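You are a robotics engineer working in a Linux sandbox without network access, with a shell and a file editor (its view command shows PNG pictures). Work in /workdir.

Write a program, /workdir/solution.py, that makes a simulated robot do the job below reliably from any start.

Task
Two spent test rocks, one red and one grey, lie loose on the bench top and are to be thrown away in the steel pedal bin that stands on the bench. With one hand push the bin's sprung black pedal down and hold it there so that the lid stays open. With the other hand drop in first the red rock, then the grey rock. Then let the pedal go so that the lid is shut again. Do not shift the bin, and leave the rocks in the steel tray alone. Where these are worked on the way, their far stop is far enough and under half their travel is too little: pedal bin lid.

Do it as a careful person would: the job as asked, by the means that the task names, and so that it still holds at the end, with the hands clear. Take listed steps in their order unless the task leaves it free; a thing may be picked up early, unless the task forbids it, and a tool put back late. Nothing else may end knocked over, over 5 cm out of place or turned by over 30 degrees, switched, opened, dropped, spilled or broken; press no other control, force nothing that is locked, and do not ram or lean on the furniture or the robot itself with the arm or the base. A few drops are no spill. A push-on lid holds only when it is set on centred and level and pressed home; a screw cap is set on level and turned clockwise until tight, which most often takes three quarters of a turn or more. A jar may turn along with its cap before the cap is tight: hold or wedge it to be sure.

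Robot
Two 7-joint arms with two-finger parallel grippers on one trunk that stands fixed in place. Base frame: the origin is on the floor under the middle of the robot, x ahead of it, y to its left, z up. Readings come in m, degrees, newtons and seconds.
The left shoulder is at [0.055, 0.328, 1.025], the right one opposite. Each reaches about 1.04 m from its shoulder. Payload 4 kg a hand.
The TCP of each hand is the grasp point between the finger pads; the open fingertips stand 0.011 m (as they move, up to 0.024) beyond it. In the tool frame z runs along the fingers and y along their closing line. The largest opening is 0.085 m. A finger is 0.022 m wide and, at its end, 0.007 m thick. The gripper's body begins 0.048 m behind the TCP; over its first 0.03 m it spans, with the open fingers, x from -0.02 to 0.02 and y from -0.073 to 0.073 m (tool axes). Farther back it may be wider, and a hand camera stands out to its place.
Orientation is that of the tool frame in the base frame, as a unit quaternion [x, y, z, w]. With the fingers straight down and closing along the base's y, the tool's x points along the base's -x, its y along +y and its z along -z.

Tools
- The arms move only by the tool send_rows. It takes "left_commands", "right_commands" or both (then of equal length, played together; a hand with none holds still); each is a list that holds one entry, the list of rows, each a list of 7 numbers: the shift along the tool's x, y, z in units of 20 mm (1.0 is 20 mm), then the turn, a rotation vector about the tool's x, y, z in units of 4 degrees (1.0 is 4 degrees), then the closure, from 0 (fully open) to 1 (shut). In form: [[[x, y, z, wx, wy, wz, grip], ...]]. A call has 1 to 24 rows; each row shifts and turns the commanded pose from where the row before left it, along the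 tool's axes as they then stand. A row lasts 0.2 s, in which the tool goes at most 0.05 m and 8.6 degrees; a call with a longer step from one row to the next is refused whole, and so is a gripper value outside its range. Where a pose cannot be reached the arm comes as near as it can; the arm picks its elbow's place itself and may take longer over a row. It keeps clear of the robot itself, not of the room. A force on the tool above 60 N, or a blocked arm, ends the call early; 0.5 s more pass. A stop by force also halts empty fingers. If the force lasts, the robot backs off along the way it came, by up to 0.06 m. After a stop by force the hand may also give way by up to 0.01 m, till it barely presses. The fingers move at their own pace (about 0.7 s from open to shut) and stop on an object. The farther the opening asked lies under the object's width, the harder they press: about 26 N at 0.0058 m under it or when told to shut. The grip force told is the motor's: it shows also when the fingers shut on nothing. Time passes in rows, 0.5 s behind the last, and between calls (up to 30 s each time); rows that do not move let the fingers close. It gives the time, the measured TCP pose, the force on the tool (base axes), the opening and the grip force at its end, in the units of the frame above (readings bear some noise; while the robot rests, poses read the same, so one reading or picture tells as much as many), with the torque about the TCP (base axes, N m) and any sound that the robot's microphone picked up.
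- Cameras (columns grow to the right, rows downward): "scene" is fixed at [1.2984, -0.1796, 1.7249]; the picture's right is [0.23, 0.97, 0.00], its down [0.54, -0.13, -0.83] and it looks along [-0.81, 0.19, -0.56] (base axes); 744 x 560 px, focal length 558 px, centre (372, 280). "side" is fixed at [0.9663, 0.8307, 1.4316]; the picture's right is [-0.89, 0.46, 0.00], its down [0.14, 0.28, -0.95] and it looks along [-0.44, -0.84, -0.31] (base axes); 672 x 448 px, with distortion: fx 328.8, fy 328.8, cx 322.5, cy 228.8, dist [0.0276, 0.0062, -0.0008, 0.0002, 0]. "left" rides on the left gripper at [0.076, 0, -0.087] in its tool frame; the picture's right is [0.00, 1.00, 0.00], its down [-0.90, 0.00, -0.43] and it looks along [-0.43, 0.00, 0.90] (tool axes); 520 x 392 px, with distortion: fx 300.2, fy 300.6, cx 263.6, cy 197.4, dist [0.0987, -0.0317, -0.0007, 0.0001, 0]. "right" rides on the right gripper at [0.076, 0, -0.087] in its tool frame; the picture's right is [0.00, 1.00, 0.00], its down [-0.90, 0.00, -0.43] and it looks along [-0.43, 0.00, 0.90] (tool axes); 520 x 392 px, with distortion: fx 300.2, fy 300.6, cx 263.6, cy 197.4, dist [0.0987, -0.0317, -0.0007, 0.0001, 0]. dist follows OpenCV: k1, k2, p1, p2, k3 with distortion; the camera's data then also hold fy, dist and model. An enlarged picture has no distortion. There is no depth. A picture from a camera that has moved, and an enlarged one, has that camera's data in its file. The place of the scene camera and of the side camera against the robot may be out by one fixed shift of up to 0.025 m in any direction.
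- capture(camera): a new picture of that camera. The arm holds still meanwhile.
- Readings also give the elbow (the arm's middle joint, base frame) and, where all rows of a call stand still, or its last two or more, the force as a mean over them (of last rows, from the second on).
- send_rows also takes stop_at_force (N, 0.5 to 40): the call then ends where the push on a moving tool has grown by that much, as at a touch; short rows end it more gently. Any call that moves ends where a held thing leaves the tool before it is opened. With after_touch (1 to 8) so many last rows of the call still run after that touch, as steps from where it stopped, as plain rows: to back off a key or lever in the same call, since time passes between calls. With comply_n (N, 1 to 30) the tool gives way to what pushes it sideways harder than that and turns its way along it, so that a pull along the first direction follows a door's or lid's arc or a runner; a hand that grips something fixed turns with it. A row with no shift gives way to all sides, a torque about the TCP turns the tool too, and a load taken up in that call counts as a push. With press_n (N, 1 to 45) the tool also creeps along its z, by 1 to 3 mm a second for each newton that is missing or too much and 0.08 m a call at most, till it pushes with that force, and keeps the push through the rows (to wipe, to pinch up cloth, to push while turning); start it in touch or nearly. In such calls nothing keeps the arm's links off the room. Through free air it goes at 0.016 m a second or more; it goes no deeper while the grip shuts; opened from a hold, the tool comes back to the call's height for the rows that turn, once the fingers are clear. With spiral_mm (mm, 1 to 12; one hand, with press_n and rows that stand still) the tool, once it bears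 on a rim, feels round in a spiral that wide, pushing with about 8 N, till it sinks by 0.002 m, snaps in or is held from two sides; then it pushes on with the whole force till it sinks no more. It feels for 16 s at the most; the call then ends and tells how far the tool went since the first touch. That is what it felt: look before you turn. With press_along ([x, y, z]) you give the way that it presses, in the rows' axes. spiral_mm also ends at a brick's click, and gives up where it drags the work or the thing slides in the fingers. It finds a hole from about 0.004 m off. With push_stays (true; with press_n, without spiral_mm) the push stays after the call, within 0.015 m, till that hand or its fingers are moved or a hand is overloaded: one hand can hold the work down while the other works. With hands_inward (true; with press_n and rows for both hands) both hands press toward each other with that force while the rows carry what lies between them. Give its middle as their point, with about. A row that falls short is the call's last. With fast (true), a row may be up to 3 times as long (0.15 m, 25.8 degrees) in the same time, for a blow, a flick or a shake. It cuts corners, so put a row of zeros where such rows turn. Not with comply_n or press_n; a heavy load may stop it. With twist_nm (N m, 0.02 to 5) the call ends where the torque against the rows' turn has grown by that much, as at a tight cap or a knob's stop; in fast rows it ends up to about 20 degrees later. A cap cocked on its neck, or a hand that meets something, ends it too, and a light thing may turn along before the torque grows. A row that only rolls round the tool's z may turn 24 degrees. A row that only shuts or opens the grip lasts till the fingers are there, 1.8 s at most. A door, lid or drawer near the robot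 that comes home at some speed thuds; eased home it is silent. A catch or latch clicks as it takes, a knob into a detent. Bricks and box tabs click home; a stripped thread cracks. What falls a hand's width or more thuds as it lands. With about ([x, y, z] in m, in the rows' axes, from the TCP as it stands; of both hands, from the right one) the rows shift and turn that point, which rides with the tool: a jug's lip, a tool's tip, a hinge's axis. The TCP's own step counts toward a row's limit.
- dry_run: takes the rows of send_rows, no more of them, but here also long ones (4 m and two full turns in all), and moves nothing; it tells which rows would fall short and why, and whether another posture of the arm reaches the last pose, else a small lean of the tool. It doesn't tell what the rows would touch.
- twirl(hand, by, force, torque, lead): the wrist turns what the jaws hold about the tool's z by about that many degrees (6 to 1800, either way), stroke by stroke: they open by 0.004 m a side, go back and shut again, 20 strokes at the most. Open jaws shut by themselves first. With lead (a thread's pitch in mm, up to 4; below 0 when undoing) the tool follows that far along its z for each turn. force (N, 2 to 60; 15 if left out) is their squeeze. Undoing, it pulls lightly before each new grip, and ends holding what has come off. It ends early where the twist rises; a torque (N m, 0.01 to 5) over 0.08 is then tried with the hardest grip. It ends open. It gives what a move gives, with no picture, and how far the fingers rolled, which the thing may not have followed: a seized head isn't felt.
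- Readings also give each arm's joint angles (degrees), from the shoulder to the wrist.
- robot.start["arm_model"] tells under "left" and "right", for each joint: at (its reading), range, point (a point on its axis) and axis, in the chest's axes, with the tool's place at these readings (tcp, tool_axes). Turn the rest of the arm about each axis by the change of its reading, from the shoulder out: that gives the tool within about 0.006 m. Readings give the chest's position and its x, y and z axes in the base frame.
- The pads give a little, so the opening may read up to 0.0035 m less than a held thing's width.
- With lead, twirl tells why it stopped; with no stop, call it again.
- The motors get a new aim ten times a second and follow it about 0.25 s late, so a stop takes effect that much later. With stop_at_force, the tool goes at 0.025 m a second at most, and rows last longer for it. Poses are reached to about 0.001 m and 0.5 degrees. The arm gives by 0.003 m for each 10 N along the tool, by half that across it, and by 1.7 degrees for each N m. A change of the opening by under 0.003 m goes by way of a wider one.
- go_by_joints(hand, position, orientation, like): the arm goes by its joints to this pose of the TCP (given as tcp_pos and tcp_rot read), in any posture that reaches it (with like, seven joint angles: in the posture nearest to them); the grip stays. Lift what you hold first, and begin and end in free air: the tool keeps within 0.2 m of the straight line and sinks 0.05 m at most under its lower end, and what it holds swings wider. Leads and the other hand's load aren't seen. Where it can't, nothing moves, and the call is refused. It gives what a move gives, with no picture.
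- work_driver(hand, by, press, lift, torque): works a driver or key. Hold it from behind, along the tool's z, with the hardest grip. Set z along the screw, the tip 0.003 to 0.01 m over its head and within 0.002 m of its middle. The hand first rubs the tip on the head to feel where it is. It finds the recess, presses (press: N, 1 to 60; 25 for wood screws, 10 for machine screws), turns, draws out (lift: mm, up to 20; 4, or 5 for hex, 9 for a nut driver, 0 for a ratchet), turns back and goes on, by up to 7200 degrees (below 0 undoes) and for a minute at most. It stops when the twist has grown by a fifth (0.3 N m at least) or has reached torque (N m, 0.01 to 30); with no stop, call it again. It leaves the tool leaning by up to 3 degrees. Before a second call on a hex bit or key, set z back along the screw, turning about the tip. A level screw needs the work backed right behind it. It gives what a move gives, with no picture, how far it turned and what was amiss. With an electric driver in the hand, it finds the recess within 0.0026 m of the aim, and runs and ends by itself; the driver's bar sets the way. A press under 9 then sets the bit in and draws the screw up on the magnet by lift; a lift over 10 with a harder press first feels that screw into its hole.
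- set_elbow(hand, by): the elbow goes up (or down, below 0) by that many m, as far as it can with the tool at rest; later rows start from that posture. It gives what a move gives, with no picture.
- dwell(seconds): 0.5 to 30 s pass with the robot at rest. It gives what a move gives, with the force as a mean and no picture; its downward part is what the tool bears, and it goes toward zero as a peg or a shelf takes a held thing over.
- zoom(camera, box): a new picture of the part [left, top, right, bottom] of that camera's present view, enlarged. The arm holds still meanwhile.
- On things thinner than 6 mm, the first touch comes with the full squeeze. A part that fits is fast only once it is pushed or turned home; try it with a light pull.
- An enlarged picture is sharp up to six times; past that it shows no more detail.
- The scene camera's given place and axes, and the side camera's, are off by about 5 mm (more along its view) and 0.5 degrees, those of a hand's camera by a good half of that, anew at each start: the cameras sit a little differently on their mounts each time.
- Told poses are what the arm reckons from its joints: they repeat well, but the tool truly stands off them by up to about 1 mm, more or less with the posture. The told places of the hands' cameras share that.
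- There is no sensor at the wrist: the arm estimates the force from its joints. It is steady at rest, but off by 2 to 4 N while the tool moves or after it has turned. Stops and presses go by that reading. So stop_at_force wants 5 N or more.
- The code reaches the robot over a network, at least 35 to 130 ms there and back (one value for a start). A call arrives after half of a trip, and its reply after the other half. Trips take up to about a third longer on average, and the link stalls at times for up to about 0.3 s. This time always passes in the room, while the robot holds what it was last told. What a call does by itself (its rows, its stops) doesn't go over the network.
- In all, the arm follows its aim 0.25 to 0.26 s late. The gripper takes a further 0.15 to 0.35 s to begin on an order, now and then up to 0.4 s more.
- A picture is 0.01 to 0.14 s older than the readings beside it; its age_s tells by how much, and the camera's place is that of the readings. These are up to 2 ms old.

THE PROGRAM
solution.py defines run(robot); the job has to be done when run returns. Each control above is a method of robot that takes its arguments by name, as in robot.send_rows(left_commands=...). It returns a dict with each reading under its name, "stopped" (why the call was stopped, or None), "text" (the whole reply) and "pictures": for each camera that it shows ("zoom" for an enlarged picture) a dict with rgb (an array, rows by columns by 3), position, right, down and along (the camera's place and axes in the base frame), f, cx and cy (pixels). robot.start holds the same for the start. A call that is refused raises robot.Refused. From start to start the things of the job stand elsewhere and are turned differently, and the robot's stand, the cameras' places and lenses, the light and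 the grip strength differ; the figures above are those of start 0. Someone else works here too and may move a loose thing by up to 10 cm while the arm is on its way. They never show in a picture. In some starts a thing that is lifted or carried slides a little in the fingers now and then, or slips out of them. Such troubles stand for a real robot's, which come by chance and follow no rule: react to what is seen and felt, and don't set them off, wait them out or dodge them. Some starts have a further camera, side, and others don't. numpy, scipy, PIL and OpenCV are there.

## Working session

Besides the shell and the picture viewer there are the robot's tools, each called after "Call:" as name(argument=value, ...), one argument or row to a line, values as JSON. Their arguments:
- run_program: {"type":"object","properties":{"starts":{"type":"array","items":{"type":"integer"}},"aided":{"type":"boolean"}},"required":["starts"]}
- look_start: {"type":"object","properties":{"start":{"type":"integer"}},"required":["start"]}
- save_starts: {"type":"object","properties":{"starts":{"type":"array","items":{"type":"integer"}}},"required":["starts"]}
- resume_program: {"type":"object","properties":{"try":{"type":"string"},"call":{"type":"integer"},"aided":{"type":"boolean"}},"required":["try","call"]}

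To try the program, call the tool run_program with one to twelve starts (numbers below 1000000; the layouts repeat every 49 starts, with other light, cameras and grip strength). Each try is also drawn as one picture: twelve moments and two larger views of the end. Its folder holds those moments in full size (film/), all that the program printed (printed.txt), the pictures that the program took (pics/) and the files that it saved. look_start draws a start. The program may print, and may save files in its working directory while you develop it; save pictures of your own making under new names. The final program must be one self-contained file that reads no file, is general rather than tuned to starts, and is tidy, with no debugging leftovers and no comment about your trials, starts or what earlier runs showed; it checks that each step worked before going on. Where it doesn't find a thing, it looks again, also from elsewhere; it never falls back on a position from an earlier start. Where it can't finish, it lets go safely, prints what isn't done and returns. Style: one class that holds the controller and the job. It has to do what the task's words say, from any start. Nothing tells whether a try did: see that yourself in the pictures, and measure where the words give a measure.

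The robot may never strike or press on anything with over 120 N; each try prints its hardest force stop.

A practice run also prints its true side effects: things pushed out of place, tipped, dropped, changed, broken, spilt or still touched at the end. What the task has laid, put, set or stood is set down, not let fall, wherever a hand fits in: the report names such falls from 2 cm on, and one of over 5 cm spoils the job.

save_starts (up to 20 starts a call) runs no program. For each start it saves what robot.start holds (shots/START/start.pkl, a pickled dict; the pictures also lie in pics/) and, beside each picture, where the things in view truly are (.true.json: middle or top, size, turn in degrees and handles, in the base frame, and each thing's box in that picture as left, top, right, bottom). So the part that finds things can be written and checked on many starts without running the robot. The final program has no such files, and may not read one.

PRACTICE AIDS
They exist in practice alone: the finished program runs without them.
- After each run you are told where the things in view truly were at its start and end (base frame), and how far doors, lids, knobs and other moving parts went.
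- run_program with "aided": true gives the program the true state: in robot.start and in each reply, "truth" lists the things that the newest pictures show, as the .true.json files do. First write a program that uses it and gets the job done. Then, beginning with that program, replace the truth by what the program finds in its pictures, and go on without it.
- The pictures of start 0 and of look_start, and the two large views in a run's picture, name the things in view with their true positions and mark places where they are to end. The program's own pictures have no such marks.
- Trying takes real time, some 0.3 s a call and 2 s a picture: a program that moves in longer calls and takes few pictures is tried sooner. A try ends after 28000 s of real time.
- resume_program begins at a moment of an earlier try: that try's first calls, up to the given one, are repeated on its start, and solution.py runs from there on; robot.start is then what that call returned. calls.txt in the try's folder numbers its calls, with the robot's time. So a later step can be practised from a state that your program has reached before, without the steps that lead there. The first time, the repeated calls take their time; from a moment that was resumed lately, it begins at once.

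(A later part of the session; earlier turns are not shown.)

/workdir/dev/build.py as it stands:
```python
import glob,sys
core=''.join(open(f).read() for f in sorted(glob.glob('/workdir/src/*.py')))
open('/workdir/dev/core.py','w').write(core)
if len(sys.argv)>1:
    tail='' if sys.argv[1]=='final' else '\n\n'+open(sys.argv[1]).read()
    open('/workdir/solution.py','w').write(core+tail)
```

Call:
run_program(
  starts=[4938,5918,5883,5889,5894,5899,5902,5907,5911,5913,5916,5917],
)

```text
start 4938: the program ran to its end; ended at 287 s after 156 calls; force stops 0; side effects: none; picture: runs/034_start4938/film.png
truly, at the start (base frame, m): pedal bin lid middle [0.719, -0.287, 1.138], turned to -0.0 degrees (shut 0.0, open 94.0); test rock middle [0.523, -0.059, 0.789], turned -108.0 degrees; pedal bin middle [0.719, -0.288, 0.947], turned 167.0 degrees; test rock middle [0.622, 0.071, 0.789], turned 48.0 degrees
truly, at the end (base frame, m): pedal bin lid middle [0.72, -0.287, 1.138], turned to -0.0 degrees (shut 0.0, open 94.0); test rock middle [0.732, -0.283, 0.813], turned -53.0 degrees; pedal bin middle [0.72, -0.288, 0.947], turned 166.0 degrees; test rock middle [0.688, -0.365, 0.812], turned 37.0 degrees
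truly, parts that move: pedal bin lid turns from 0 (shut) to 94 (open) degrees: -0 at the start, -0 to 68.2 on the way, -0 at the end; pedal turns from 0 (shut) to 6 (open) degrees: -0 at the start, -0 to 6.5 on the way, -0 at the end; bench scale tare button slides from 0 (shut) to 2 (open) mm: -0 at the start, -0 to -0 on the way, -0 at the end
waver 0.17
waver 0.11
waver 0.09
Done: both rocks are in the bin and its lid is shut.

start 5918: the program ran to its end; ended at 299 s after 154 calls; force stops 0; side effects: none; picture: runs/034_start5918/film.png
truly, at the start (base frame, m): pedal bin lid middle [0.719, -0.287, 1.138], turned to -0.0 degrees (shut 0.0, open 94.0); test rock middle [0.523, -0.059, 0.789], turned -108.0 degrees; pedal bin middle [0.719, -0.288, 0.947], turned 167.0 degrees; test rock middle [0.622, 0.071, 0.789], turned 48.0 degrees
truly, at the end (base frame, m): pedal bin lid middle [0.72, -0.287, 1.138], turned to -0.0 degrees (shut 0.0, open 94.0); test rock middle [0.722, -0.245, 0.819], turned -31.0 degrees; pedal bin middle [0.719, -0.288, 0.947], turned 167.0 degrees; test rock middle [0.675, -0.264, 0.812], turned 145.0 degrees
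truly, parts that move: pedal bin lid turns from 0 (shut) to 94 (open) degrees: -0 at the start, -0 to 68.3 on the way, -0 at the end; pedal turns from 0 (shut) to 6 (open) degrees: -0 at the start, -0 to 6.5 on the way, -0 at the end; bench scale tare button slides from 0 (shut) to 2 (open) mm: -0 at the start, -0 to -0 on the way, -0 at the end
waver 0.14
waver 0.13
waver 0.26
Done: both rocks are in the bin and its lid is shut.

start 5883: the program ran to its end; ended at 289 s after 155 calls; force stops 0; side effects: none; picture: runs/034_start5883/film.png
truly, at the start (base frame, m): pedal bin lid middle [0.67, -0.345, 1.138], turned to -0.0 degrees (shut 0.0, open 94.0); test rock middle [0.512, -0.169, 0.789], turned -53.0 degrees; pedal bin middle [0.67, -0.344, 0.947], turned 0.0 degrees; test rock middle [0.648, 0.009, 0.789], turned 154.0 degrees
truly, at the end (base frame, m): pedal bin lid middle [0.67, -0.345, 1.138], turned to -0.0 degrees (shut 0.0, open 94.0); test rock middle [0.582, -0.304, 0.819], turned -131.0 degrees; pedal bin middle [0.67, -0.344, 0.947], turned 0.0 degrees; test rock middle [0.652, -0.35, 0.813], turned 160.0 degrees
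truly, parts that move: pedal bin lid turns from 0 (shut) to 94 (open) degrees: -0 at the start, -0 to 68.2 on the way, -0 at the end; pedal turns from 0 (shut) to 6 (open) degrees: -0 at the start, -0 to 6.5 on the way, -0 at the end; bench scale tare button slides from 0 (shut) to 2 (open) mm: -0 at the start, -0 to -0 on the way, -0 at the end
waver 0.07
waver 0.08
waver 0.09
Done: both rocks are in the bin and its lid is shut.

start 5889: the program ran to its end; ended at 249 s after 137 calls; force stops 0; side effects: none; picture: runs/034_start5889/film.png
truly, at the start (base frame, m): pedal bin lid middle [0.672, -0.192, 1.138], turned to -0.0 degrees (shut 0.0, open 94.0); test rock middle [0.622, 0.032, 0.789], turned 4.0 degrees; pedal bin middle [0.673, -0.192, 0.947], turned -96.0 degrees; test rock middle [0.579, 0.384, 0.789], turned 60.0 degrees; pedal middle [0.524, -0.175, 0.814], turned to -0.0 degrees (shut 0.0, open 6.0)
truly, at the end (base frame, m): pedal bin lid middle [0.672, -0.192, 1.138], turned to -0.0 degrees (shut 0.0, open 94.0); test rock middle [0.715, -0.268, 0.813], turned -12.0 degrees; pedal bin middle [0.673, -0.192, 0.947], turned -96.0 degrees; test rock middle [0.644, -0.106, 0.812], turned 75.0 degrees
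truly, parts that move: pedal bin lid turns from 0 (shut) to 94 (open) degrees: -0 at the start, -0 to 68.2 on the way, -0 at the end; pedal turns from 0 (shut) to 6 (open) degrees: -0 at the start, -0 to 6.5 on the way, -0 at the end; bench scale tare button slides from 0 (shut) to 2 (open) mm: -0 at the start, -0 to -0 on the way, -0 at the end
waver 0.08
waver 0.06
waver 0.04
Done: both rocks are in the bin and its lid is shut.

start 5894: the program ran to its end; ended at 289 s after 157 calls; force stops 0; side effects: none; picture: runs/034_start5894/film.png
truly, at the start (base frame, m): pedal bin lid middle [0.624, 0.058, 1.138], turned to -0.0 degrees (shut 0.0, open 94.0); test rock middle [0.493, 0.302, 0.789], turned -125.0 degrees; pedal bin middle [0.624, 0.059, 0.947], turned -24.0 degrees; test rock middle [0.4, 0.361, 0.789], turned 144.0 degrees; soil tamper middle [0.69, 0.315, 0.842], turned -90.0 degrees; pedal middle [0.562, -0.078, 0.814], turned to -0.0 degrees (shut 0.0, open 6.0)
truly, at the end (base frame, m): pedal bin lid middle [0.624, 0.058, 1.138], turned to -0.0 degrees (shut 0.0, open 94.0); test rock middle [0.677, 0.097, 0.807], turned -115.0 degrees; pedal bin middle [0.624, 0.059, 0.947], turned -24.0 degrees; test rock middle [0.714, 0.044, 0.812], turned -145.0 degrees
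truly, parts that move: pedal bin lid turns from 0 (shut) to 94 (open) degrees: -0 at the start, -0 to 68.2 on the way, -0 at the end; pedal turns from 0 (shut) to 6 (open) degrees: -0 at the start, -0 to 6.5 on the way, -0 at the end; bench scale tare button slides from 0 (shut) to 2 (open) mm: -0 at the start, -0 to -0 on the way, -0 at the end
waver 0.09
waver 0.03
STOP t=206 stopped in row 4 (left hand): the force on the tool changed by as much as was asked; the c
waver 0.04
Done: both rocks are in the bin and its lid is shut.

start 5899: the program ran to its end; ended at 276 s after 137 calls; force stops 0; side effects: none; picture: runs/034_start5899/film.png
truly, at the start (base frame, m): pedal bin lid middle [0.679, -0.281, 1.138], turned to -0.0 degrees (shut 0.0, open 94.0); test rock middle [0.497, 0.195, 0.789], turned 175.0 degrees; pedal bin middle [0.678, -0.28, 0.947], turned 45.0 degrees; test rock middle [0.619, 0.303, 0.789], turned -26.0 degrees
truly, at the end (base frame, m): pedal bin lid middle [0.679, -0.281, 1.138], turned to -0.0 degrees (shut 0.0, open 94.0); test rock middle [0.689, -0.212, 0.807], turned 87.0 degrees; pedal bin middle [0.679, -0.28, 0.947], turned 46.0 degrees; test rock middle [0.733, -0.207, 0.812], turned 9.0 degrees
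truly, parts that move: pedal bin lid turns from 0 (shut) to 94 (open) degrees: -0 at the start, -0 to 68.2 on the way, -0 at the end; pedal turns from 0 (shut) to 6 (open) degrees: -0 at the start, -0 to 6.5 on the way, -0 at the end; bench scale tare button slides from 0 (shut) to 2 (open) mm: -0 at the start, -0 to -0 on the way, -0 at the end
waver 0.04
waver 0.04
Done: both rocks are in the bin and its lid is shut.

start 5902: the program ran to its end; ended at 247 s after 137 calls; force stops 0; side effects: none; picture: runs/034_start5902/film.png
truly, at the start (base frame, m): pedal bin lid middle [0.736, -0.132, 1.138], turned to -0.0 degrees (shut 0.0, open 94.0); test rock middle [0.598, 0.102, 0.789], turned -91.0 degrees; pedal bin middle [0.737, -0.132, 0.947], turned -86.0 degrees; test rock middle [0.614, 0.273, 0.789], turned 15.0 degrees; pedal middle [0.587, -0.143, 0.814], turned to -0.0 degrees (shut 0.0, open 6.0)
truly, at the end (base frame, m): pedal bin lid middle [0.736, -0.132, 1.138], turned to -0.0 degrees (shut 0.0, open 94.0); test rock middle [0.755, -0.206, 0.813], turned -63.0 degrees; pedal bin middle [0.737, -0.132, 0.947], turned -86.0 degrees; test rock middle [0.704, -0.211, 0.812], turned 75.0 degrees
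truly, parts that move: pedal bin lid turns from 0 (shut) to 94 (open) degrees: -0 at the start, -0 to 68.2 on the way, -0 at the end; pedal turns from 0 (shut) to 6 (open) degrees: -0 at the start, -0 to 6.5 on the way, -0 at the end
waver 0.01
waver 0.04
waver 0.02
Done: both rocks are in the bin and its lid is shut.

start 5907: the program ran to its end; ended at 325 s after 163 calls; force stops 0; side effects: none; picture: runs/034_start5907/film.png
truly, at the start (base frame, m): pedal bin lid middle [0.647, -0.172, 1.138], turned to -0.0 degrees (shut 0.0, open 94.0); test rock middle [0.523, 0.036, 0.789], turned 161.0 degrees; pedal bin middle [0.647, -0.171, 0.947], turned 24.0 degrees; test rock middle [0.574, 0.214, 0.789], turned -36.0 degrees
truly, at the end (base frame, m): pedal bin lid middle [0.648, -0.172, 1.138], turned to -0.0 degrees (shut 0.0, open 94.0); test rock middle [0.709, -0.228, 0.813], turned -139.0 degrees; pedal bin middle [0.647, -0.171, 0.947], turned 24.0 degrees; test rock middle [0.656, -0.213, 0.812], turned -28.0 degrees
truly, parts that move: pedal bin lid turns from 0 (shut) to 94 (open) degrees: -0 at the start, -0 to 68.2 on the way, -0 at the end; pedal turns from 0 (shut) to 6 (open) degrees: -0 at the start, -0 to 6.5 on the way, -0 at the end; bench scale tare button slides from 0 (shut) to 2 (open) mm: -0 at the start, -0 to -0 on the way, -0 at the end
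waver 0.04
waver 0.12
waver 0.08
Done: both rocks are in the bin and its lid is shut.

start 5911: the program ran to its end; ended at 270 s after 143 calls; force stops 0; side effects: none; picture: runs/034_start5911/film.png
truly, at the start (base frame, m): pedal bin lid middle [0.687, -0.079, 1.138], turned to -0.0 degrees (shut 0.0, open 94.0); test rock middle [0.594, 0.195, 0.789], turned 78.0 degrees; pedal bin middle [0.688, -0.078, 0.947], turned -60.0 degrees; test rock middle [0.564, 0.407, 0.789], turned -38.0 degrees; pedal middle [0.558, -0.153, 0.814], turned to -0.0 degrees (shut 0.0, open 6.0)
truly, at the end (base frame, m): pedal bin lid middle [0.688, -0.078, 1.138], turned to -0.0 degrees (shut 0.0, open 94.0); test rock middle [0.744, -0.092, 0.813], turned -15.0 degrees; pedal bin middle [0.689, -0.078, 0.947], turned -60.0 degrees; test rock middle [0.713, -0.137, 0.812], turned -168.0 degrees
truly, parts that move: pedal bin lid turns from 0 (shut) to 94 (open) degrees: -0 at the start, -0 to 68.2 on the way, -0 at the end; pedal turns from 0 (shut) to 6 (open) degrees: -0 at the start, -0 to 6.5 on the way, -0 at the end; bench scale tare button slides from 0 (shut) to 2 (open) mm: -0 at the start, -0 to -0 on the way, -0 at the end
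waver 0.08
waver 0.11
waver 0.07
Done: both rocks are in the bin and its lid is shut.

start 5913: the program ran to its end; ended at 278 s after 142 calls; force stops 0; side effects: none; picture: runs/034_start5913/film.png
truly, at the start (base frame, m): pedal bin lid middle [0.694, -0.194, 1.138], turned to -0.0 degrees (shut 0.0, open 94.0); test rock middle [0.528, 0.267, 0.789], turned 101.0 degrees; pedal bin middle [0.694, -0.193, 0.947], turned -25.0 degrees; test rock middle [0.515, 0.345, 0.789], turned -7.0 degrees; pedal middle [0.63, -0.329, 0.814], turned to -0.0 degrees (shut 0.0, open 6.0)
truly, at the end (base frame, m): pedal bin lid middle [0.694, -0.194, 1.138], turned to -0.0 degrees (shut 0.0, open 94.0); test rock middle [0.629, -0.26, 0.819], turned 3.0 degrees; pedal bin middle [0.695, -0.193, 0.947], turned -25.0 degrees; test rock middle [0.652, -0.224, 0.82], turned 57.0 degrees
truly, parts that move: pedal bin lid turns from 0 (shut) to 94 (open) degrees: -0 at the start, -0 to 68.2 on the way, -0 at the end; pedal turns from 0 (shut) to 6 (open) degrees: -0 at the start, -0 to 6.5 on the way, -0 at the end; bench scale tare button slides from 0 (shut) to 2 (open) mm: -0 at the start, -0 to -0 on the way, -0 at the end
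waver 0.12
waver 0.07
waver 0.11
Done: both rocks are in the bin and its lid is shut.

start 5916: the program ran to its end; ended at 263 s after 138 calls; force stops 0; side effects: none; picture: runs/034_start5916/film.png
truly, at the start (base frame, m): pedal bin lid middle [0.671, -0.002, 1.138], turned to -0.0 degrees (shut 0.0, open 94.0); test rock middle [0.436, 0.099, 0.789], turned -160.0 degrees; pedal bin middle [0.672, -0.002, 0.947], turned -82.0 degrees; test rock middle [0.56, 0.27, 0.789], turned 4.0 degrees
truly, at the end (base frame, m): pedal bin lid middle [0.671, -0.002, 1.138], turned to -0.0 degrees (shut 0.0, open 94.0); test rock middle [0.717, 0.037, 0.813], turned -35.0 degrees; pedal bin middle [0.672, -0.002, 0.947], turned -82.0 degrees; test rock middle [0.679, -0.009, 0.813], turned 24.0 degrees
truly, parts that move: pedal bin lid turns from 0 (shut) to 94 (open) degrees: -0 at the start, -0 to 68.2 on the way, -0 at the end; pedal turns from 0 (shut) to 6 (open) degrees: -0 at the start, -0 to 6.5 on the way, -0 at the end
waver 0.06
waver 0.08
STOP t=185 stopped in row 4 (left hand): the force on the tool changed by as much as was asked; the c
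waver 0.07
Done: both rocks are in the bin and its lid is shut.

start 5917: the program ran to its end; ended at 398 s after 221 calls; force stops 0; side effects: none; picture: runs/034_start5917/film.png
truly, at the start (base frame, m): pedal bin lid middle [0.765, -0.07, 1.138], turned to -0.0 degrees (shut 0.0, open 94.0); test rock middle [0.573, 0.08, 0.789], turned -111.0 degrees; pedal bin middle [0.765, -0.071, 0.947], turned 168.0 degrees; test rock middle [0.678, 0.341, 0.789], turned -128.0 degrees
truly, at the end (base frame, m): pedal bin lid middle [0.766, -0.07, 1.138], turned to -0.0 degrees (shut 0.0, open 94.0); test rock middle [0.7, 0.002, 0.817], turned -141.0 degrees; pedal bin middle [0.766, -0.071, 0.947], turned 168.0 degrees; test rock middle [0.858, -0.068, 0.812], turned 154.0 degrees
truly, parts that move: pedal bin lid turns from 0 (shut) to 94 (open) degrees: -0 at the start, -0 to 68.2 on the way, -0 at the end; pedal turns from 0 (shut) to 6 (open) degrees: -0 at the start, -0 to 6.5 on the way, -0 at the end; bench scale tare button slides from 0 (shut) to 2 (open) mm: -0 at the start, -0 to -0 on the way, -0 at the end
waver 0.06
STOP t=161 stopped in row 3 (right hand): the held thing left the tool; the commanded pose is now the
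The grey rock left the hand at the bin's mouth and is nowhere on the bench.
waver 0.07
waver 0.13
Done: both rocks are in the bin and its lid is shut.
```

```bash
cd /workdir && for d in runs/034_*; do echo == $d; grep -A12 "> steady_bin" $d/log.txt | grep "plan_rim\|!!\|slide\|travel\|EXC\|height" | tail -5 | cut -c1-200; done; echo; grep -v "look\|find_rock" runs/034_start5917/log.txt | sed -n '/dispose grey/,$p' | cut -c1-250 | head -60
```

```text
== runs/034_start4938
 127.5  70       height 0.0001 [-5.1, -2.7, 15.5]
 181.9 102   plan_rim left 1 -> gap 0.020 cost 0.021 genes [2.411, -0.835, 0.713, 2.847]
 190.4 105   slide left  -> False
 199.2 108   slide left  -> False
 200.0 109     height -0.0001 [-4.8, -1.5, 16.2]
== runs/034_start5883
 122.5  72       height -0.0038 [-4.4, 0.8, 17.0]
 193.5 111   plan_rim left 1 -> gap 0.020 cost 0.025 genes [-2.887, -0.433, 1.073, -0.435]
 205.0 116   slide left  -> False
 214.4 119   slide left  -> False
 214.4 119     height -0.0040 [-1.6, 0.7, 15.1]
== runs/034_start5889
 121.7  68       height -0.0024 [-0.6, -1.3, 16.2]
 170.9  99   plan_rim left 1 -> gap 0.020 cost 0.019 genes [2.423, -0.543, 0.488, 2.916]
 189.2 105   slide left  -> False
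 189.2 105     height -0.0024 [-0.8, 0.4, 16.6]
== runs/034_start5894
 130.8  75       height -0.0030 [-3.0, -0.8, 16.1]
 195.2 110   plan_rim left 1 -> gap 0.019 cost 0.017 genes [3.184, 0.103, 0.186, -0.637]
 206.5 116   !! send_rows stopped in row 4 (left hand): the force on the tool changed by as much as was asked; the commanded pose now lies on the row's line, as far along as the tool got [] [([0.566, 
 206.5 116   slide left  -> False
 219.1 124     height -0.0032 [-4.3, -3.6, 16.3]
== runs/034_start5899
 143.1  72       height -0.0026 [-5.1, 0.9, 17.1]
 213.7 110   plan_rim left 1 -> gap 0.002 cost 0.057 genes [3.877, -0.126, 1.3, 1.911]
 213.7 110   plan_rim left 2 -> gap 0.002 cost 0.054 genes [-2.399, -0.182, 1.3, 1.466]
 213.7 110   plan_rim left 3 -> gap 0.002 cost 0.054 genes [3.863, -0.163, 1.3, -1.664]
 228.8 116     !! send_rows None ['heard: thud'] [([0.791, -0.403, 0.84], [-2.8, 0.6, 7.0], 0.0), ([0.668, 0.048, 1.099], [-0.5, -2.0, 5.6], 0.0)]
== runs/034_start5902
 116.9  69       height -0.0021 [-2.3, 2.2, 16.1]
 168.1 100   plan_rim left 1 -> gap 0.020 cost 0.019 genes [-3.702, -0.614, 0.52, -3.47]
 186.6 106     height -0.0021 [-1.9, 2.2, 15.6]
== runs/034_start5907
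 154.6  77       height -0.0025 [-1.9, -0.5, 15.1]
 223.9 116   plan_rim left 1 -> gap 0.020 cost 0.024 genes [-2.02, -0.218, 0.958, -0.347]
 235.4 121   slide left  -> False
 244.3 124   slide left  -> False
 244.3 124     height -0.0025 [-0.9, 0.4, 15.3]
== runs/034_start5911
 132.5  69       height -0.0035 [-4.2, -1.1, 15.6]
 195.2 105   plan_rim left 1 -> gap 0.019 cost 0.018 genes [2.864, -0.481, 0.369, -3.596]
 215.1 113     height -0.0034 [-3.2, -0.7, 16.5]
== runs/034_start5913
 128.0  69       height -0.0027 [-3.7, -1.4, 16.2]
 191.1 103   plan_rim left 1 -> gap 0.020 cost 0.019 genes [2.914, -0.462, 0.586, -0.39]
 202.2 109   slide left  -> False
 211.4 112   slide left  -> False
 211.4 112     height -0.0024 [-3.2, 2.0, 16.8]
== runs/034_start5916
 124.2  67       height -0.0026 [-1.8, -1.6, 15.6]
 172.7  96   plan_rim left 1 -> gap 0.019 cost 0.018 genes [-3.569, -0.536, 0.238, 2.705]
 185.3 101   !! send_rows stopped in row 4 (left hand): the force on the tool changed by as much as was asked; the commanded pose now lies on the row's line, as far along as the tool got [] [([0.508, 
 185.3 101   slide left  -> False
 197.7 108     height -0.0029 [-4.2, -3.6, 16.4]
== runs/034_start5917
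 134.5  76       height -0.0013 [-3.3, -0.2, 14.9]
 303.1 175   plan_rim right 1 -> gap 0.020 cost 0.020 genes [2.193, 0.534, 0.6, 2.934]
 323.4 183     height -0.0014 [-2.4, 0.0, 16.2]
== runs/034_start5918
 130.8  72       height -0.0010 [-5.9, -0.5, 14.7]
 184.1 103   plan_rim left 1 -> gap 0.020 cost 0.021 genes [-3.994, -0.826, 0.726, -3.358]
 202.7 109   slide left  -> False
 202.7 109     height -0.0009 [-3.9, -0.2, 17.2]

 134.5  76 > dispose grey
 134.5  76   > fetch grey
 134.5  76     keep_pedal_down  -> None
 134.5  76       height -0.0013 [-3.3, -0.2, 14.9]
 136.3  77     set_opening right  -> 0.072
 136.3  77     plan_pick right 1 -> gap 0.018 cost 0.056 genes [2.356, 0.795, 0.049]
 151.7  82     > pinch grey
 160.9  87       !! send_rows stopped in row 3 (right hand): the held thing left the tool; the commanded pose is now the measured one [] [([0.686, 0.354, 0.799], [1.6, 0.3, 0.6], 0.0164), ([0.816, 0.086, 0.816], [-0.5, -0.5, 0.2], 0.0)]
 160.9  87       set_opening right  -> 0.016
 163.0  88       set_opening right  -> 0.072
 165.8  89     pinch grey  -> False
 170.3  95     keep_pedal_down  -> None
 170.3  95       height -0.0015 [-6.3, 1.5, 14.4]
 171.7  96     set_opening right  -> 0.072
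 171.7  96     plan_pick right 1 -> gap 0.014 cost 0.042 genes [-3.818, 0.807, 0.046]
 171.7  96     plan_pick right 2 -> gap 0.014 cost 0.042 genes [2.451, 0.806, 0.04]
 171.7  96     plan_pick right 3 -> gap 0.014 cost 0.042 genes [-3.831, 0.807, 0.041]
 176.5  98     > pinch grey
 177.4 100     pinch grey  -> False
 177.4 100     keep_pedal_down  -> None
 177.4 100       height -0.0015 [-5.9, 1.4, 14.3]
 178.8 101     set_opening right  -> 0.072
 178.8 101     plan_pick right 1 -> gap 0.021 cost 0.032 genes [-4.0, 0.778, -0.014]
 183.1 104     > pinch grey
 191.8 109       set_opening right  -> 0.031
 193.1 110       set_opening right  -> 0.030
 195.8 111     pinch grey  -> True
 195.8 111   fetch grey  -> True
 195.8 111   > drop grey
 195.8 111     plan_drop right 1 -> gap 0.023 cost 0.023 genes [-0.01, 0.039, 0.015, -0.087, 0.646, 0.462, 0.967, 0.519]
 208.6 117     keep_pedal_down  -> None
 208.6 117       height -0.0014 [-4.9, 0.6, 14.7]
 208.6 118     lid_is_open right scene  -> True
 214.6 120     set_opening right  -> 0.060
 216.4 121     set_opening right  -> 0.085
 218.7 122     keep_pedal_down  -> None
 218.7 122       height -0.0014 [-4.6, 0.5, 15.0]
 218.7 122     > search_for grey
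 290.0 164     search_for grey  -> []
 290.0 164   drop grey  -> True
 290.0 164 dispose grey  -> None
 290.0 164 > steady_bin
 300.7 174   WAVER 0.07 [12.5, 12.6, 12.7, 12.7, 12.6, 12.7, 12.6, 12.6, 12.6, 12.7]
 303.1 175   set_opening right  -> 0.000
 303.1 175   plan_rim right 1 -> gap 0.020 cost 0.020 genes [2.193, 0.534, 0.6, 2.934]
 323.4 183   keep_pedal_down  -> None
 323.4 183     height -0.0014 [-2.4, 0.0, 16.2]
 334.0 193   WAVER 0.13 [16.4, 16.4, 16.5, 16.3, 16.6, 16.5, 16.3, 16.5, 16.4, 16.4]
 334.0 193 steady_bin  -> None
 334.0 193 > stand_down
 334.0 193   > let_pedal_go
 334.0 193     > step_aside right
 334.0 193       plan_aside right  -> gap 0.095 cost 0.005 genes [-0.199, 0.097, -0.057, 1.415, 0.243, -2.86]
 336.1 194     step_aside right  -> True
 341.0 196     !! send_rows None ['heard: thud'] [([0.496, 0.115, 1.147], [-0.7, -0.3, 0.0], 0.0), ([0.817, 0.086, 0.844], [-2.9, 0.2, 8.6], 0.0)]
 364.6 202   let_pedal_go  -> None
 377.0 207   LIKE [-55.0, -0.0, -24.0, 60.0, 17.0, 52.0, -149.0] miss [21.0, -0.0, 21.0, 1.0, 0.0, 0.0, -0.0] elbow off 0.002
 397.5 218 stand_down  -> None
 397.5 221 lid_is_open scene right left  -> False
```

View /workdir/runs/034_start5917/film.png

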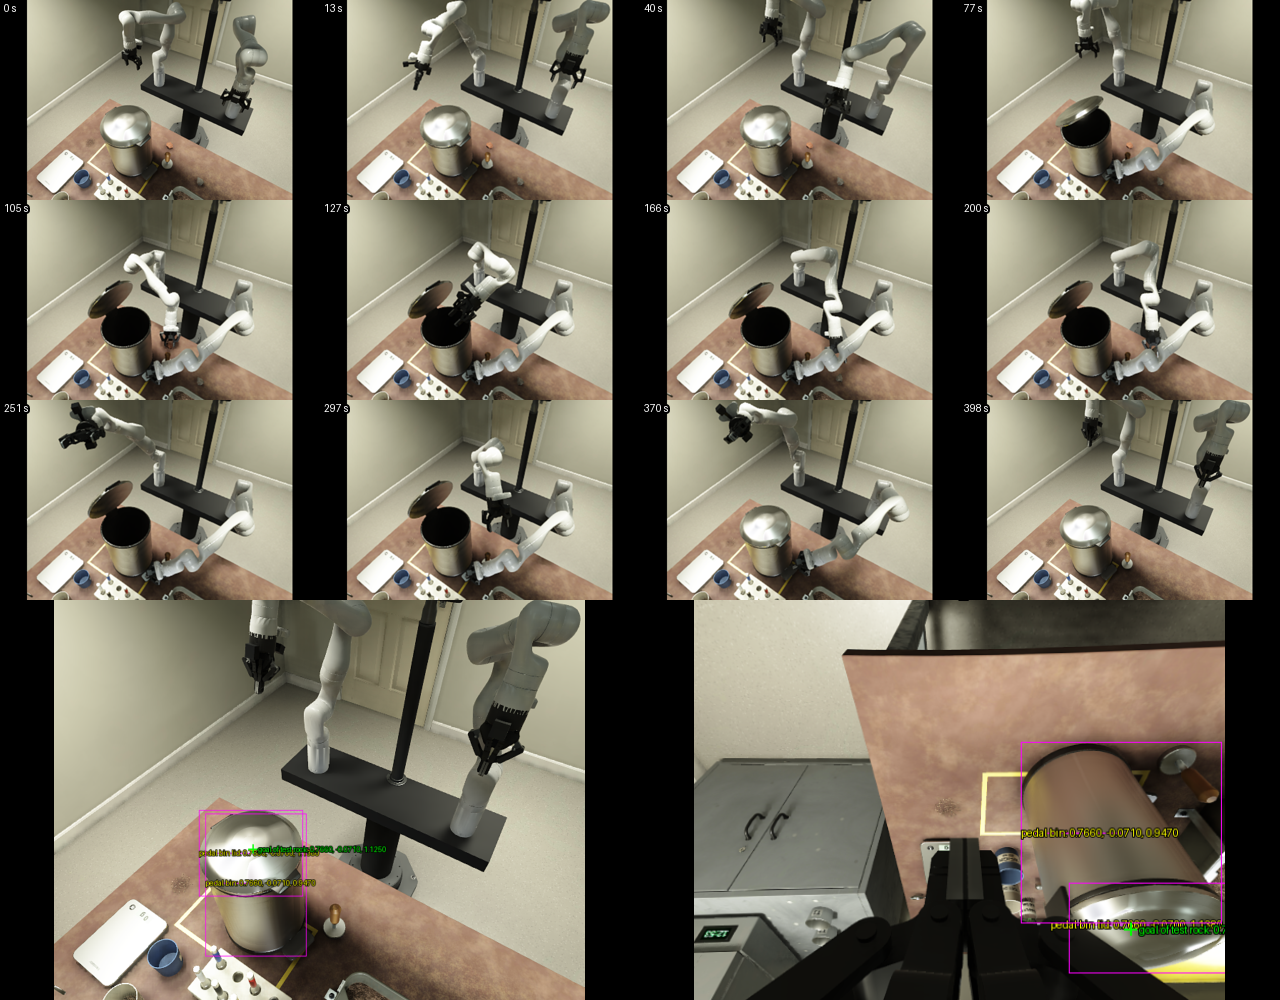

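```bash
cd /workdir && sed -n 112,121p runs/034_start5883/calls.txt; cat > solution.py <<'EOF'
import numpy as np
def run(robot):
    s=robot.start
    print(s['left_tcp_pos'],s['left_ft_force'],s['right_ft_force']); print(s['text'][:600])
    from scipy.spatial.transform import Rotation
    F=Rotation.from_quat(s['left_tcp_rot']).as_matrix()
    r=robot.dwell(seconds=1);print(r['left_tcp_pos'],r['left_ft_force'])
    for k in range(3):
        row=(np.array([0,0,-.003])@F/3/0.02).tolist()+[0,0,0,1.0]
        r=robot.send_rows(left_commands=[[row]*3]);r=robot.dwell(seconds=1);print(r['left_tcp_pos'],r['left_ft_force'])
EOF
```

```text
112 195.6 s go_by_joints
113 196.6 s go_by_joints
114 198.3 s go_by_joints
115 203.6 s send_rows
116 205.0 s send_rows
117 206.3 s send_rows
118 210.9 s dwell
119 214.4 s send_rows
120 215.4 s dwell
121 216.5 s dwell
```

Call:
resume_program(
  try="034_start5883",
  call=116,
)

```text
start 5883: the program ran to its end; ended at 215 s after 7 calls; force stops 0; side effects: bin is still touched; bin pedal is still touched; picture: runs/035_start5883/film.png
truly, at the start (base frame, m): pedal bin lid middle [0.67, -0.345, 1.138], turned to -0.0 degrees (shut 0.0, open 94.0); test rock middle [0.512, -0.169, 0.789], turned -53.0 degrees; pedal bin middle [0.67, -0.344, 0.947], turned 0.0 degrees; test rock middle [0.648, 0.009, 0.789], turned 154.0 degrees
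truly, at the end (base frame, m): pedal bin lid middle [0.67, -0.253, 1.246], turned to 68.2 degrees (shut 0.0, open 94.0); test rock middle [0.582, -0.304, 0.819], turned -130.0 degrees; pedal bin middle [0.67, -0.344, 0.947], turned 0.0 degrees; test rock middle [0.652, -0.35, 0.813], turned 159.0 degrees; pedal middle [0.671, -0.493, 0.786], turned to 6.5 degrees (shut 0.0, open 6.0); bench scale tare button middle [0.924, -0.435, 0.794], slid to -0.0 (shut 0.0, open 0.002); bench scale middle [1.01, -0.38, 0.784], turned -90.0 degrees; weighing cup middle [0.98, -0.21, 0.815], turned -90.0 degrees
truly, parts that move: pedal bin lid turns from 0 (shut) to 94 (open) degrees: -0 at the start, -0 to 68.2 on the way, 68.2 at the end; pedal turns from 0 (shut) to 6 (open) degrees: -0 at the start, -0 to 6.5 on the way, 6.5 at the end; bench scale tare button slides from 0 (shut) to 2 (open) mm: -0 at the start, -0 to -0 on the way, -0 at the end
[0.5417, -0.3668, 1.1415] [-0.9, 1.1, 5.3] [-1.6, 0.9, 14.8]
t: 205.0
left_tcp_pos: [0.5417, -0.3668, 1.1415]
left_tcp_rot: [-0.003, 0.857, -0.217, 0.468]
left_ft_force: [-0.9, 1.1, 5.3]
left_wrist_torque: [-0.22, 0.0, -0.17]
left_gripper_width: 0.0
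left_grip_force: 18.3
left_joint angles: [49.3, 63.2, -77.4, 43.7, -60.0, -76.4, -94.5]
left_elbow: [0.3111, 0.054, 1.22]
right_tcp_pos: [0.6709, -0.5137, 0.8103]
right_tcp_rot: [0.874, -0.337, 0.202, -0.285]
right_ft_force: [-1.6, 0.9, 14.8]
right_wrist_torque: [0.32, -0.2, -0.04]
right_gripper_width: 0.0
right_grip_force: 18.0
right_joint angles: [-60.0, 63.7, -49.4, 87.1, 10.4, 25.1, -12.4]
right_elbow: [
[0.5417, -0.3668, 1.1415] [-0.9, 1.0, 5.5]
[0.5417, -0.3667, 1.1413] [-0.6, 0.5, 8.6]
[0.5416, -0.3666, 1.1412] [-0.6, -0.2, 11.4]
[0.5416, -0.3665, 1.141] [-0.4, -2.0, 14.9]
```

```bash
cd /workdir && python3 dev/build.py final && awk 'length>110{print FILENAME": "FNR}' solution.py; python3 -m pyflakes solution.py 2>&1 | head; python3 -c "import ast;ast.parse(open('solution.py').read())" && grep -n "open(\|pickle\|truth\|LOG" solution.py; cp -r src src_v6; md5sum solution.py
```

```text
python3.13: No module named pyflakes
1032:    def lid_is_open(self, *cameras):
1312:            if self.lid_is_open(hand, "scene") is False:
1378:        lid_open = self.lid_is_open("scene", *HANDS)
1381:            lid_open = self.lid_is_open(*HANDS)
092c9939e366d0f0a8a14802615a9bd0  solution.py
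```

Call:
run_program(
  starts=[39,40,41,42,43,44,45,46,47,48],
)

```text
start 39: the program ran to its end; ended at 243 s after 126 calls; force stops 0; side effects: none; picture: runs/036_start39/film.png
truly, at the start (base frame, m): pedal bin lid middle [0.775, -0.01, 1.138], turned to -0.0 degrees (shut 0.0, open 94.0); test rock middle [0.573, 0.135, 0.789], turned 174.0 degrees; pedal bin middle [0.775, -0.009, 0.947], turned -2.0 degrees; test rock middle [0.583, 0.218, 0.789], turned 39.0 degrees
truly, at the end (base frame, m): pedal bin lid middle [0.776, -0.01, 1.138], turned to -0.0 degrees (shut 0.0, open 94.0); test rock middle [0.721, -0.084, 0.807], turned -35.0 degrees; pedal bin middle [0.776, -0.009, 0.947], turned -2.0 degrees; test rock middle [0.866, 0.02, 0.812], turned -55.0 degrees
truly, parts that move: pedal bin lid turns from 0 (shut) to 94 (open) degrees: -0 at the start, -0 to 68.2 on the way, -0 at the end; pedal turns from 0 (shut) to 6 (open) degrees: -0 at the start, -0 to 6.5 on the way, -0 at the end; bench scale tare button slides from 0 (shut) to 2 (open) mm: -0 at the start, -0 to -0 on the way, -0 at the end
Done: both rocks are in the bin and its lid is shut.

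start 40: the program ran to its end; ended at 244 s after 130 calls; force stops 0; side effects: none; picture: runs/036_start40/film.png
truly, at the start (base frame, m): pedal bin lid middle [0.672, -0.098, 1.138], turned to -0.0 degrees (shut 0.0, open 94.0); test rock middle [0.637, 0.279, 0.789], turned 20.0 degrees; pedal bin middle [0.673, -0.097, 0.947], turned -53.0 degrees; test rock middle [0.607, 0.553, 0.789], turned -154.0 degrees; pedal middle [0.552, -0.186, 0.814], turned to -0.0 degrees (shut 0.0, open 6.0)
truly, at the end (base frame, m): pedal bin lid middle [0.673, -0.097, 1.138], turned to -0.0 degrees (shut 0.0, open 94.0); test rock middle [0.758, -0.069, 0.807], turned 111.0 degrees; pedal bin middle [0.673, -0.097, 0.947], turned -53.0 degrees; test rock middle [0.756, -0.135, 0.812], turned -54.0 degrees
truly, parts that move: pedal bin lid turns from 0 (shut) to 94 (open) degrees: -0 at the start, -0 to 68.2 on the way, -0 at the end; pedal turns from 0 (shut) to 6 (open) degrees: -0 at the start, -0 to 6.5 on the way, -0 at the end; bench scale tare button slides from 0 (shut) to 2 (open) mm: -0 at the start, -0 to -0 on the way, -0 at the end
Done: both rocks are in the bin and its lid is shut.

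start 41: the program ran to its end; ended at 284 s after 143 calls; force stops 0; side effects: none; picture: runs/036_start41/film.png
truly, at the start (base frame, m): pedal bin lid middle [0.688, -0.157, 1.138], turned to -0.0 degrees (shut 0.0, open 94.0); test rock middle [0.453, -0.165, 0.789], turned 106.0 degrees; pedal bin middle [0.688, -0.156, 0.947], turned 14.0 degrees; test rock middle [0.444, 0.147, 0.789], turned -14.0 degrees
truly, at the end (base frame, m): pedal bin lid middle [0.689, -0.157, 1.138], turned to -0.0 degrees (shut 0.0, open 94.0); test rock middle [0.698, -0.245, 0.813], turned 1.0 degrees; pedal bin middle [0.689, -0.156, 0.947], turned 15.0 degrees; test rock middle [0.634, -0.182, 0.812], turned 72.0 degrees
truly, parts that move: pedal bin lid turns from 0 (shut) to 94 (open) degrees: -0 at the start, -0 to 68.2 on the way, -0 at the end; pedal turns from 0 (shut) to 6 (open) degrees: -0 at the start, -0 to 6.5 on the way, -0 at the end; bench scale tare button slides from 0 (shut) to 2 (open) mm: -0 at the start, -0 to -0 on the way, -0 at the end
Done: both rocks are in the bin and its lid is shut.

start 42: the program ran to its end; ended at 241 s after 128 calls; force stops 0; side effects: none; picture: runs/036_start42/film.png
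truly, at the start (base frame, m): pedal bin lid middle [0.7, -0.048, 1.138], turned to -0.0 degrees (shut 0.0, open 94.0); test rock middle [0.51, 0.186, 0.789], turned -55.0 degrees; pedal bin middle [0.701, -0.048, 0.947], turned -72.0 degrees; test rock middle [0.592, 0.281, 0.789], turned -48.0 degrees; pedal middle [0.558, -0.093, 0.814], turned to -0.0 degrees (shut 0.0, open 6.0); soil tamper middle [0.683, 0.23, 0.842], turned -90.0 degrees
truly, at the end (base frame, m): pedal bin lid middle [0.7, -0.048, 1.138], turned to -0.0 degrees (shut 0.0, open 94.0); test rock middle [0.731, -0.015, 0.813], turned -107.0 degrees; pedal bin middle [0.701, -0.048, 0.947], turned -73.0 degrees; test rock middle [0.702, -0.108, 0.813], turned 110.0 degrees
truly, parts that move: pedal bin lid turns from 0 (shut) to 94 (open) degrees: -0 at the start, -0 to 68.2 on the way, -0 at the end; pedal turns from 0 (shut) to 6 (open) degrees: -0 at the start, -0 to 6.5 on the way, -0 at the end; bench scale tare button slides from 0 (shut) to 2 (open) mm: -0 at the start, -0 to -0 on the way, -0 at the end
Done: both rocks are in the bin and its lid is shut.

start 43: the program ran to its end; ended at 240 s after 123 calls; force stops 0; side effects: none; picture: runs/036_start43/film.png
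truly, at the start (base frame, m): pedal bin lid middle [0.681, -0.215, 1.138], turned to -0.0 degrees (shut 0.0, open 94.0); test rock middle [0.531, 0.016, 0.789], turned -142.0 degrees; pedal bin middle [0.682, -0.214, 0.947], turned -47.0 degrees; test rock middle [0.637, 0.369, 0.789], turned -60.0 degrees; pedal middle [0.572, -0.316, 0.814], turned to -0.0 degrees (shut 0.0, open 6.0)
truly, at the end (base frame, m): pedal bin lid middle [0.681, -0.215, 1.138], turned to -0.0 degrees (shut 0.0, open 94.0); test rock middle [0.753, -0.233, 0.813], turned 80.0 degrees; pedal bin middle [0.682, -0.214, 0.947], turned -47.0 degrees; test rock middle [0.587, -0.196, 0.812], turned 118.0 degrees
truly, parts that move: pedal bin lid turns from 0 (shut) to 94 (open) degrees: -0 at the start, -0 to 68.2 on the way, -0 at the end; pedal turns from 0 (shut) to 6 (open) degrees: -0 at the start, -0 to 6.5 on the way, -0 at the end; bench scale tare button slides from 0 (shut) to 2 (open) mm: -0 at the start, -0 to -0 on the way, -0 at the end
Done: both rocks are in the bin and its lid is shut.

start 44: the program ran to its end; ended at 256 s after 136 calls; force stops 0; side effects: none; picture: runs/036_start44/film.png
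truly, at the start (base frame, m): pedal bin lid middle [0.62, -0.211, 1.138], turned to -0.0 degrees (shut 0.0, open 94.0); test rock middle [0.481, -0.011, 0.789], turned -13.0 degrees; pedal bin middle [0.62, -0.21, 0.947], turned 0.0 degrees; test rock middle [0.535, 0.323, 0.789], turned 15.0 degrees; pedal middle [0.62, -0.36, 0.814], turned to -0.0 degrees (shut 0.0, open 6.0)
truly, at the end (base frame, m): pedal bin lid middle [0.619, -0.21, 1.139], turned to -0.0 degrees (shut 0.0, open 94.0); test rock middle [0.699, -0.23, 0.82], turned -157.0 degrees; pedal bin middle [0.619, -0.21, 0.948], turned 0.0 degrees; test rock middle [0.539, -0.177, 0.813], turned -170.0 degrees
truly, parts that move: pedal bin lid turns from 0 (shut) to 94 (open) degrees: -0 at the start, -0 to 68.2 on the way, -0 at the end; pedal turns from 0 (shut) to 6 (open) degrees: -0 at the start, -0 to 6.5 on the way, -0 at the end; bench scale tare button slides from 0 (shut) to 2 (open) mm: -0 at the start, -0 to -0 on the way, -0 at the end
Done: both rocks are in the bin and its lid is shut.

start 45: the program ran to its end; ended at 246 s after 133 calls; force stops 0; side effects: none; picture: runs/036_start45/film.png
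truly, at the start (base frame, m): pedal bin lid middle [0.721, -0.2, 1.138], turned to -0.0 degrees (shut 0.0, open 94.0); test rock middle [0.532, 0.142, 0.789], turned -15.0 degrees; pedal bin middle [0.721, -0.199, 0.947], turned 20.0 degrees; test rock middle [0.696, 0.37, 0.789], turned -127.0 degrees
truly, at the end (base frame, m): pedal bin lid middle [0.722, -0.2, 1.138], turned to -0.0 degrees (shut 0.0, open 94.0); test rock middle [0.72, -0.243, 0.813], turned -11.0 degrees; pedal bin middle [0.721, -0.199, 0.947], turned 20.0 degrees; test rock middle [0.662, -0.148, 0.812], turned -169.0 degrees
truly, parts that move: pedal bin lid turns from 0 (shut) to 94 (open) degrees: -0 at the start, -0 to 68.2 on the way, -0 at the end; pedal turns from 0 (shut) to 6 (open) degrees: -0 at the start, -0 to 6.5 on the way, -0 at the end; bench scale tare button slides from 0 (shut) to 2 (open) mm: -0 at the start, -0 to -0 on the way, -0 at the end
Done: both rocks are in the bin and its lid is shut.

start 46: the program ran to its end; ended at 262 s after 131 calls; force stops 0; side effects: none; picture: runs/036_start46/film.png
truly, at the start (base frame, m): pedal bin lid middle [0.731, -0.136, 1.138], turned to -0.0 degrees (shut 0.0, open 94.0); test rock middle [0.539, 0.113, 0.789], turned -1.0 degrees; pedal bin middle [0.732, -0.136, 0.947], turned -105.0 degrees; test rock middle [0.586, 0.334, 0.789], turned 114.0 degrees; soil tamper middle [0.632, 0.23, 0.842], turned -90.0 degrees; pedal middle [0.587, -0.098, 0.814], turned to -0.0 degrees (shut 0.0, open 6.0)
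truly, at the end (base frame, m): pedal bin lid middle [0.731, -0.135, 1.138], turned to -0.0 degrees (shut 0.0, open 94.0); test rock middle [0.747, -0.213, 0.819], turned -55.0 degrees; pedal bin middle [0.732, -0.136, 0.947], turned -105.0 degrees; test rock middle [0.676, -0.13, 0.815], turned 177.0 degrees
truly, parts that move: pedal bin lid turns from 0 (shut) to 94 (open) degrees: -0 at the start, -0 to 68.2 on the way, -0 at the end; pedal turns from 0 (shut) to 6 (open) degrees: -0 at the start, -0 to 6.5 on the way, -0 at the end
Done: both rocks are in the bin and its lid is shut.

start 47: the program ran to its end; ended at 289 s after 159 calls; force stops 0; side effects: none; picture: runs/036_start47/film.png
truly, at the start (base frame, m): pedal bin lid middle [0.62, -0.3, 1.138], turned to -0.0 degrees (shut 0.0, open 94.0); test rock middle [0.605, -0.07, 0.789], turned 101.0 degrees; pedal bin middle [0.62, -0.299, 0.947], turned 0.0 degrees; test rock middle [0.589, 0.233, 0.789], turned 134.0 degrees; pedal middle [0.62, -0.449, 0.814], turned to -0.0 degrees (shut 0.0, open 6.0)
truly, at the end (base frame, m): pedal bin lid middle [0.619, -0.299, 1.139], turned to -0.0 degrees (shut 0.0, open 94.0); test rock middle [0.541, -0.295, 0.813], turned -89.0 degrees; pedal bin middle [0.62, -0.298, 0.948], turned 1.0 degrees; test rock middle [0.548, -0.356, 0.812], turned 107.0 degrees
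truly, parts that move: pedal bin lid turns from 0 (shut) to 94 (open) degrees: -0 at the start, -0 to 68.2 on the way, -0 at the end; pedal turns from 0 (shut) to 6 (open) degrees: -0 at the start, -0 to 6.5 on the way, -0 at the end; bench scale tare button slides from 0 (shut) to 2 (open) mm: -0 at the start, -0 to -0 on the way, -0 at the end
Done: both rocks are in the bin and its lid is shut.

start 48: the program ran to its end; ended at 251 s after 135 calls; force stops 0; side effects: none; picture: runs/036_start48/film.png
truly, at the start (base frame, m): pedal bin lid middle [0.584, -0.101, 1.138], turned to -0.0 degrees (shut 0.0, open 94.0); test rock middle [0.513, 0.079, 0.789], turned -155.0 degrees; pedal bin middle [0.584, -0.1, 0.947], turned 0.0 degrees; test rock middle [0.487, 0.161, 0.789], turned 24.0 degrees; pedal middle [0.584, -0.25, 0.814], turned to -0.0 degrees (shut 0.0, open 6.0); soil tamper middle [0.654, 0.18, 0.842], turned -90.0 degrees
truly, at the end (base frame, m): pedal bin lid middle [0.584, -0.101, 1.138], turned to -0.0 degrees (shut 0.0, open 94.0); test rock middle [0.649, -0.169, 0.807], turned -3.0 degrees; pedal bin middle [0.584, -0.1, 0.947], turned 0.0 degrees; test rock middle [0.653, -0.12, 0.812], turned 76.0 degrees
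truly, parts that move: pedal bin lid turns from 0 (shut) to 94 (open) degrees: -0 at the start, -0 to 68.2 on the way, -0 at the end; pedal turns from 0 (shut) to 6 (open) degrees: -0 at the start, -0 to 6.5 on the way, -0 at the end; bench scale tare button slides from 0 (shut) to 2 (open) mm: -0 at the start, -0 to -0 on the way, -0 at the end
Done: both rocks are in the bin and its lid is shut.
```

```bash
cd /workdir && for s in 39 40 41 42 43 44 45 46 47 48; do echo $s dwell $(grep -c dwell runs/036_start$s/calls.txt); done; ls runs/036_start44/pics | head -80 | tr '\n' ' '; cat runs/036_start44/calls.txt | awk '{print $1,$2,$4}' | tr '\n' ';' | cut -c1-3500
```

```text
39 dwell 20
40 dwell 20
41 dwell 20
42 dwell 20
43 dwell 20
44 dwell 20
45 dwell 20
46 dwell 20
47 dwell 21
48 dwell 20
000_left.json 000_left.png 000_right.json 000_right.png 000_scene.json 000_scene.png 000_side.json 000_side.png 002_scene.json 002_scene.png 003_right.json 003_right.png 004_left.json 004_left.png 005_side.json 005_side.png 009_right.json 009_right.png 014_right.json 014_right.png 024_left.json 024_left.png 027_left.json 027_left.png 029_left.json 029_left.png 036_right.json 036_right.png 041_right.json 041_right.png 055_left.json 055_left.png 058_left.json 058_left.png 074_left.json 074_left.png 100_left.json 100_left.png 102_left.json 102_left.png 118_left.json 118_left.png 163_scene.json 163_scene.png 164_right.json 164_right.png 165_left.json 165_left.png 1 2.6 send_rows;2 2.7 capture;3 3.0 capture;4 3.1 capture;5 3.3 capture;6 6.3 go_by_joints;7 9.7 go_by_joints;8 9.8 capture;9 13.1 go_by_joints;10 14.2 go_by_joints;11 15.7 go_by_joints;12 15.8 capture;13 18.9 go_by_joints;14 21.5 go_by_joints;15 22.6 go_by_joints;16 24.9 go_by_joints;17 26.9 go_by_joints;18 28.9 go_by_joints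;19 31.6 go_by_joints;20 31.8 capture;21 34.6 go_by_joints;22 34.7 capture;23 38.5 go_by_joints;24 38.6 capture;25 41.9 go_by_joints;26 43.7 go_by_joints;27 45.7 go_by_joints;28 47.7 go_by_joints;29 47.9 capture;30 59.6 send_rows;31 61.6 go_by_joints;32 63.6 go_by_joints;33 63.7 capture;34 68.5 send_rows;35 73.0 send_rows;36 74.0 send_rows;37 74.8 send_rows;38 75.6 send_rows;39 76.4 send_rows;40 77.2 send_rows;41 78.0 send_rows;42 79.8 send_rows;43 83.9 go_by_joints;44 84.0 capture;45 87.3 send_rows;46 87.4 capture;47 90.3 send_rows;48 92.4 send_rows;49 93.8 send_rows;50 96.4 send_rows;51 100.3 go_by_joints;52 101.8 go_by_joints;53 102.9 go_by_joints;54 104.2 go_by_joints;55 106.1 go_by_joints;56 107.9 go_by_joints;57 108.9 go_by_joints;58 110.1 go_by_joints;59 110.2 capture;60 115.2 send_rows;61 117.0 send_rows;62 119.9 send_rows;63 121.0 dwell;64 122.1 dwell;65 123.2 dwell;66 124.3 dwell;67 125.5 dwell;68 126.6 dwell;69 127.7 dwell;70 128.8 dwell;71 129.9 dwell;72 131.0 dwell;73 132.8 send_rows;74 137.1 go_by_joints;75 140.0 go_by_joints;76 141.4 go_by_joints;77 143.6 go_by_joints;78 145.7 go_by_joints;79 146.8 go_by_joints;80 146.9 capture;81 150.2 send_rows;82 150.3 capture;83 153.8 send_rows;84 155.8 send_rows;85 157.2 send_rows;86 159.8 send_rows;87 164.7 go_by_joints;88 166.6 go_by_joints;89 168.4 go_by_joints;90 169.8 go_by_joints;91 170.7 go_by_joints;92 172.1 go_by_joints;93 173.7 go_by_joints;94 174.5 send_rows;95 174.6 capture;96 177.9 send_rows;97 179.9 send_rows;98 181.9 send_rows;99 183.0 dwell;100 184.1 dwell;101 185.2 dwell;102 186.3 dwell;103 187.4 dwell;104 188.6 dwell;105 189.8 dwell;106 190.9 dwell;107 192.0 dwell;108 193.1 dwell;109 194.9 go_by_joints;110 195.7 go_by_joints;111 197.4 go_by_joints;112 199.1 go_by_joints;113 202.5 send_rows;114 203.9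 send_rows;115 209.1 send_rows;116 214.3 send_rows;117 219.5 send_rows;118 224.7 send_rows;119 229.9 send_rows;120 230.9 send_rows;121 232.8 send_rows;122 234.7 go_by_joints;123 236.6 go_by_joints;124 238.3 go_by_joints;125 240.2 go_by_joints;126 242.0 go_by_joints;127 243.9 go_by_joints;128 245.7 go_by_joints;129 247.6 go_by_joints;130 249.5 go_by_joints;131 251.5 go_by_joints;132 253.5 go_by_joints;133 255.4 go_by_joints;134 255.5 capture;135 255.7 capture;136 255.9 capture;
```

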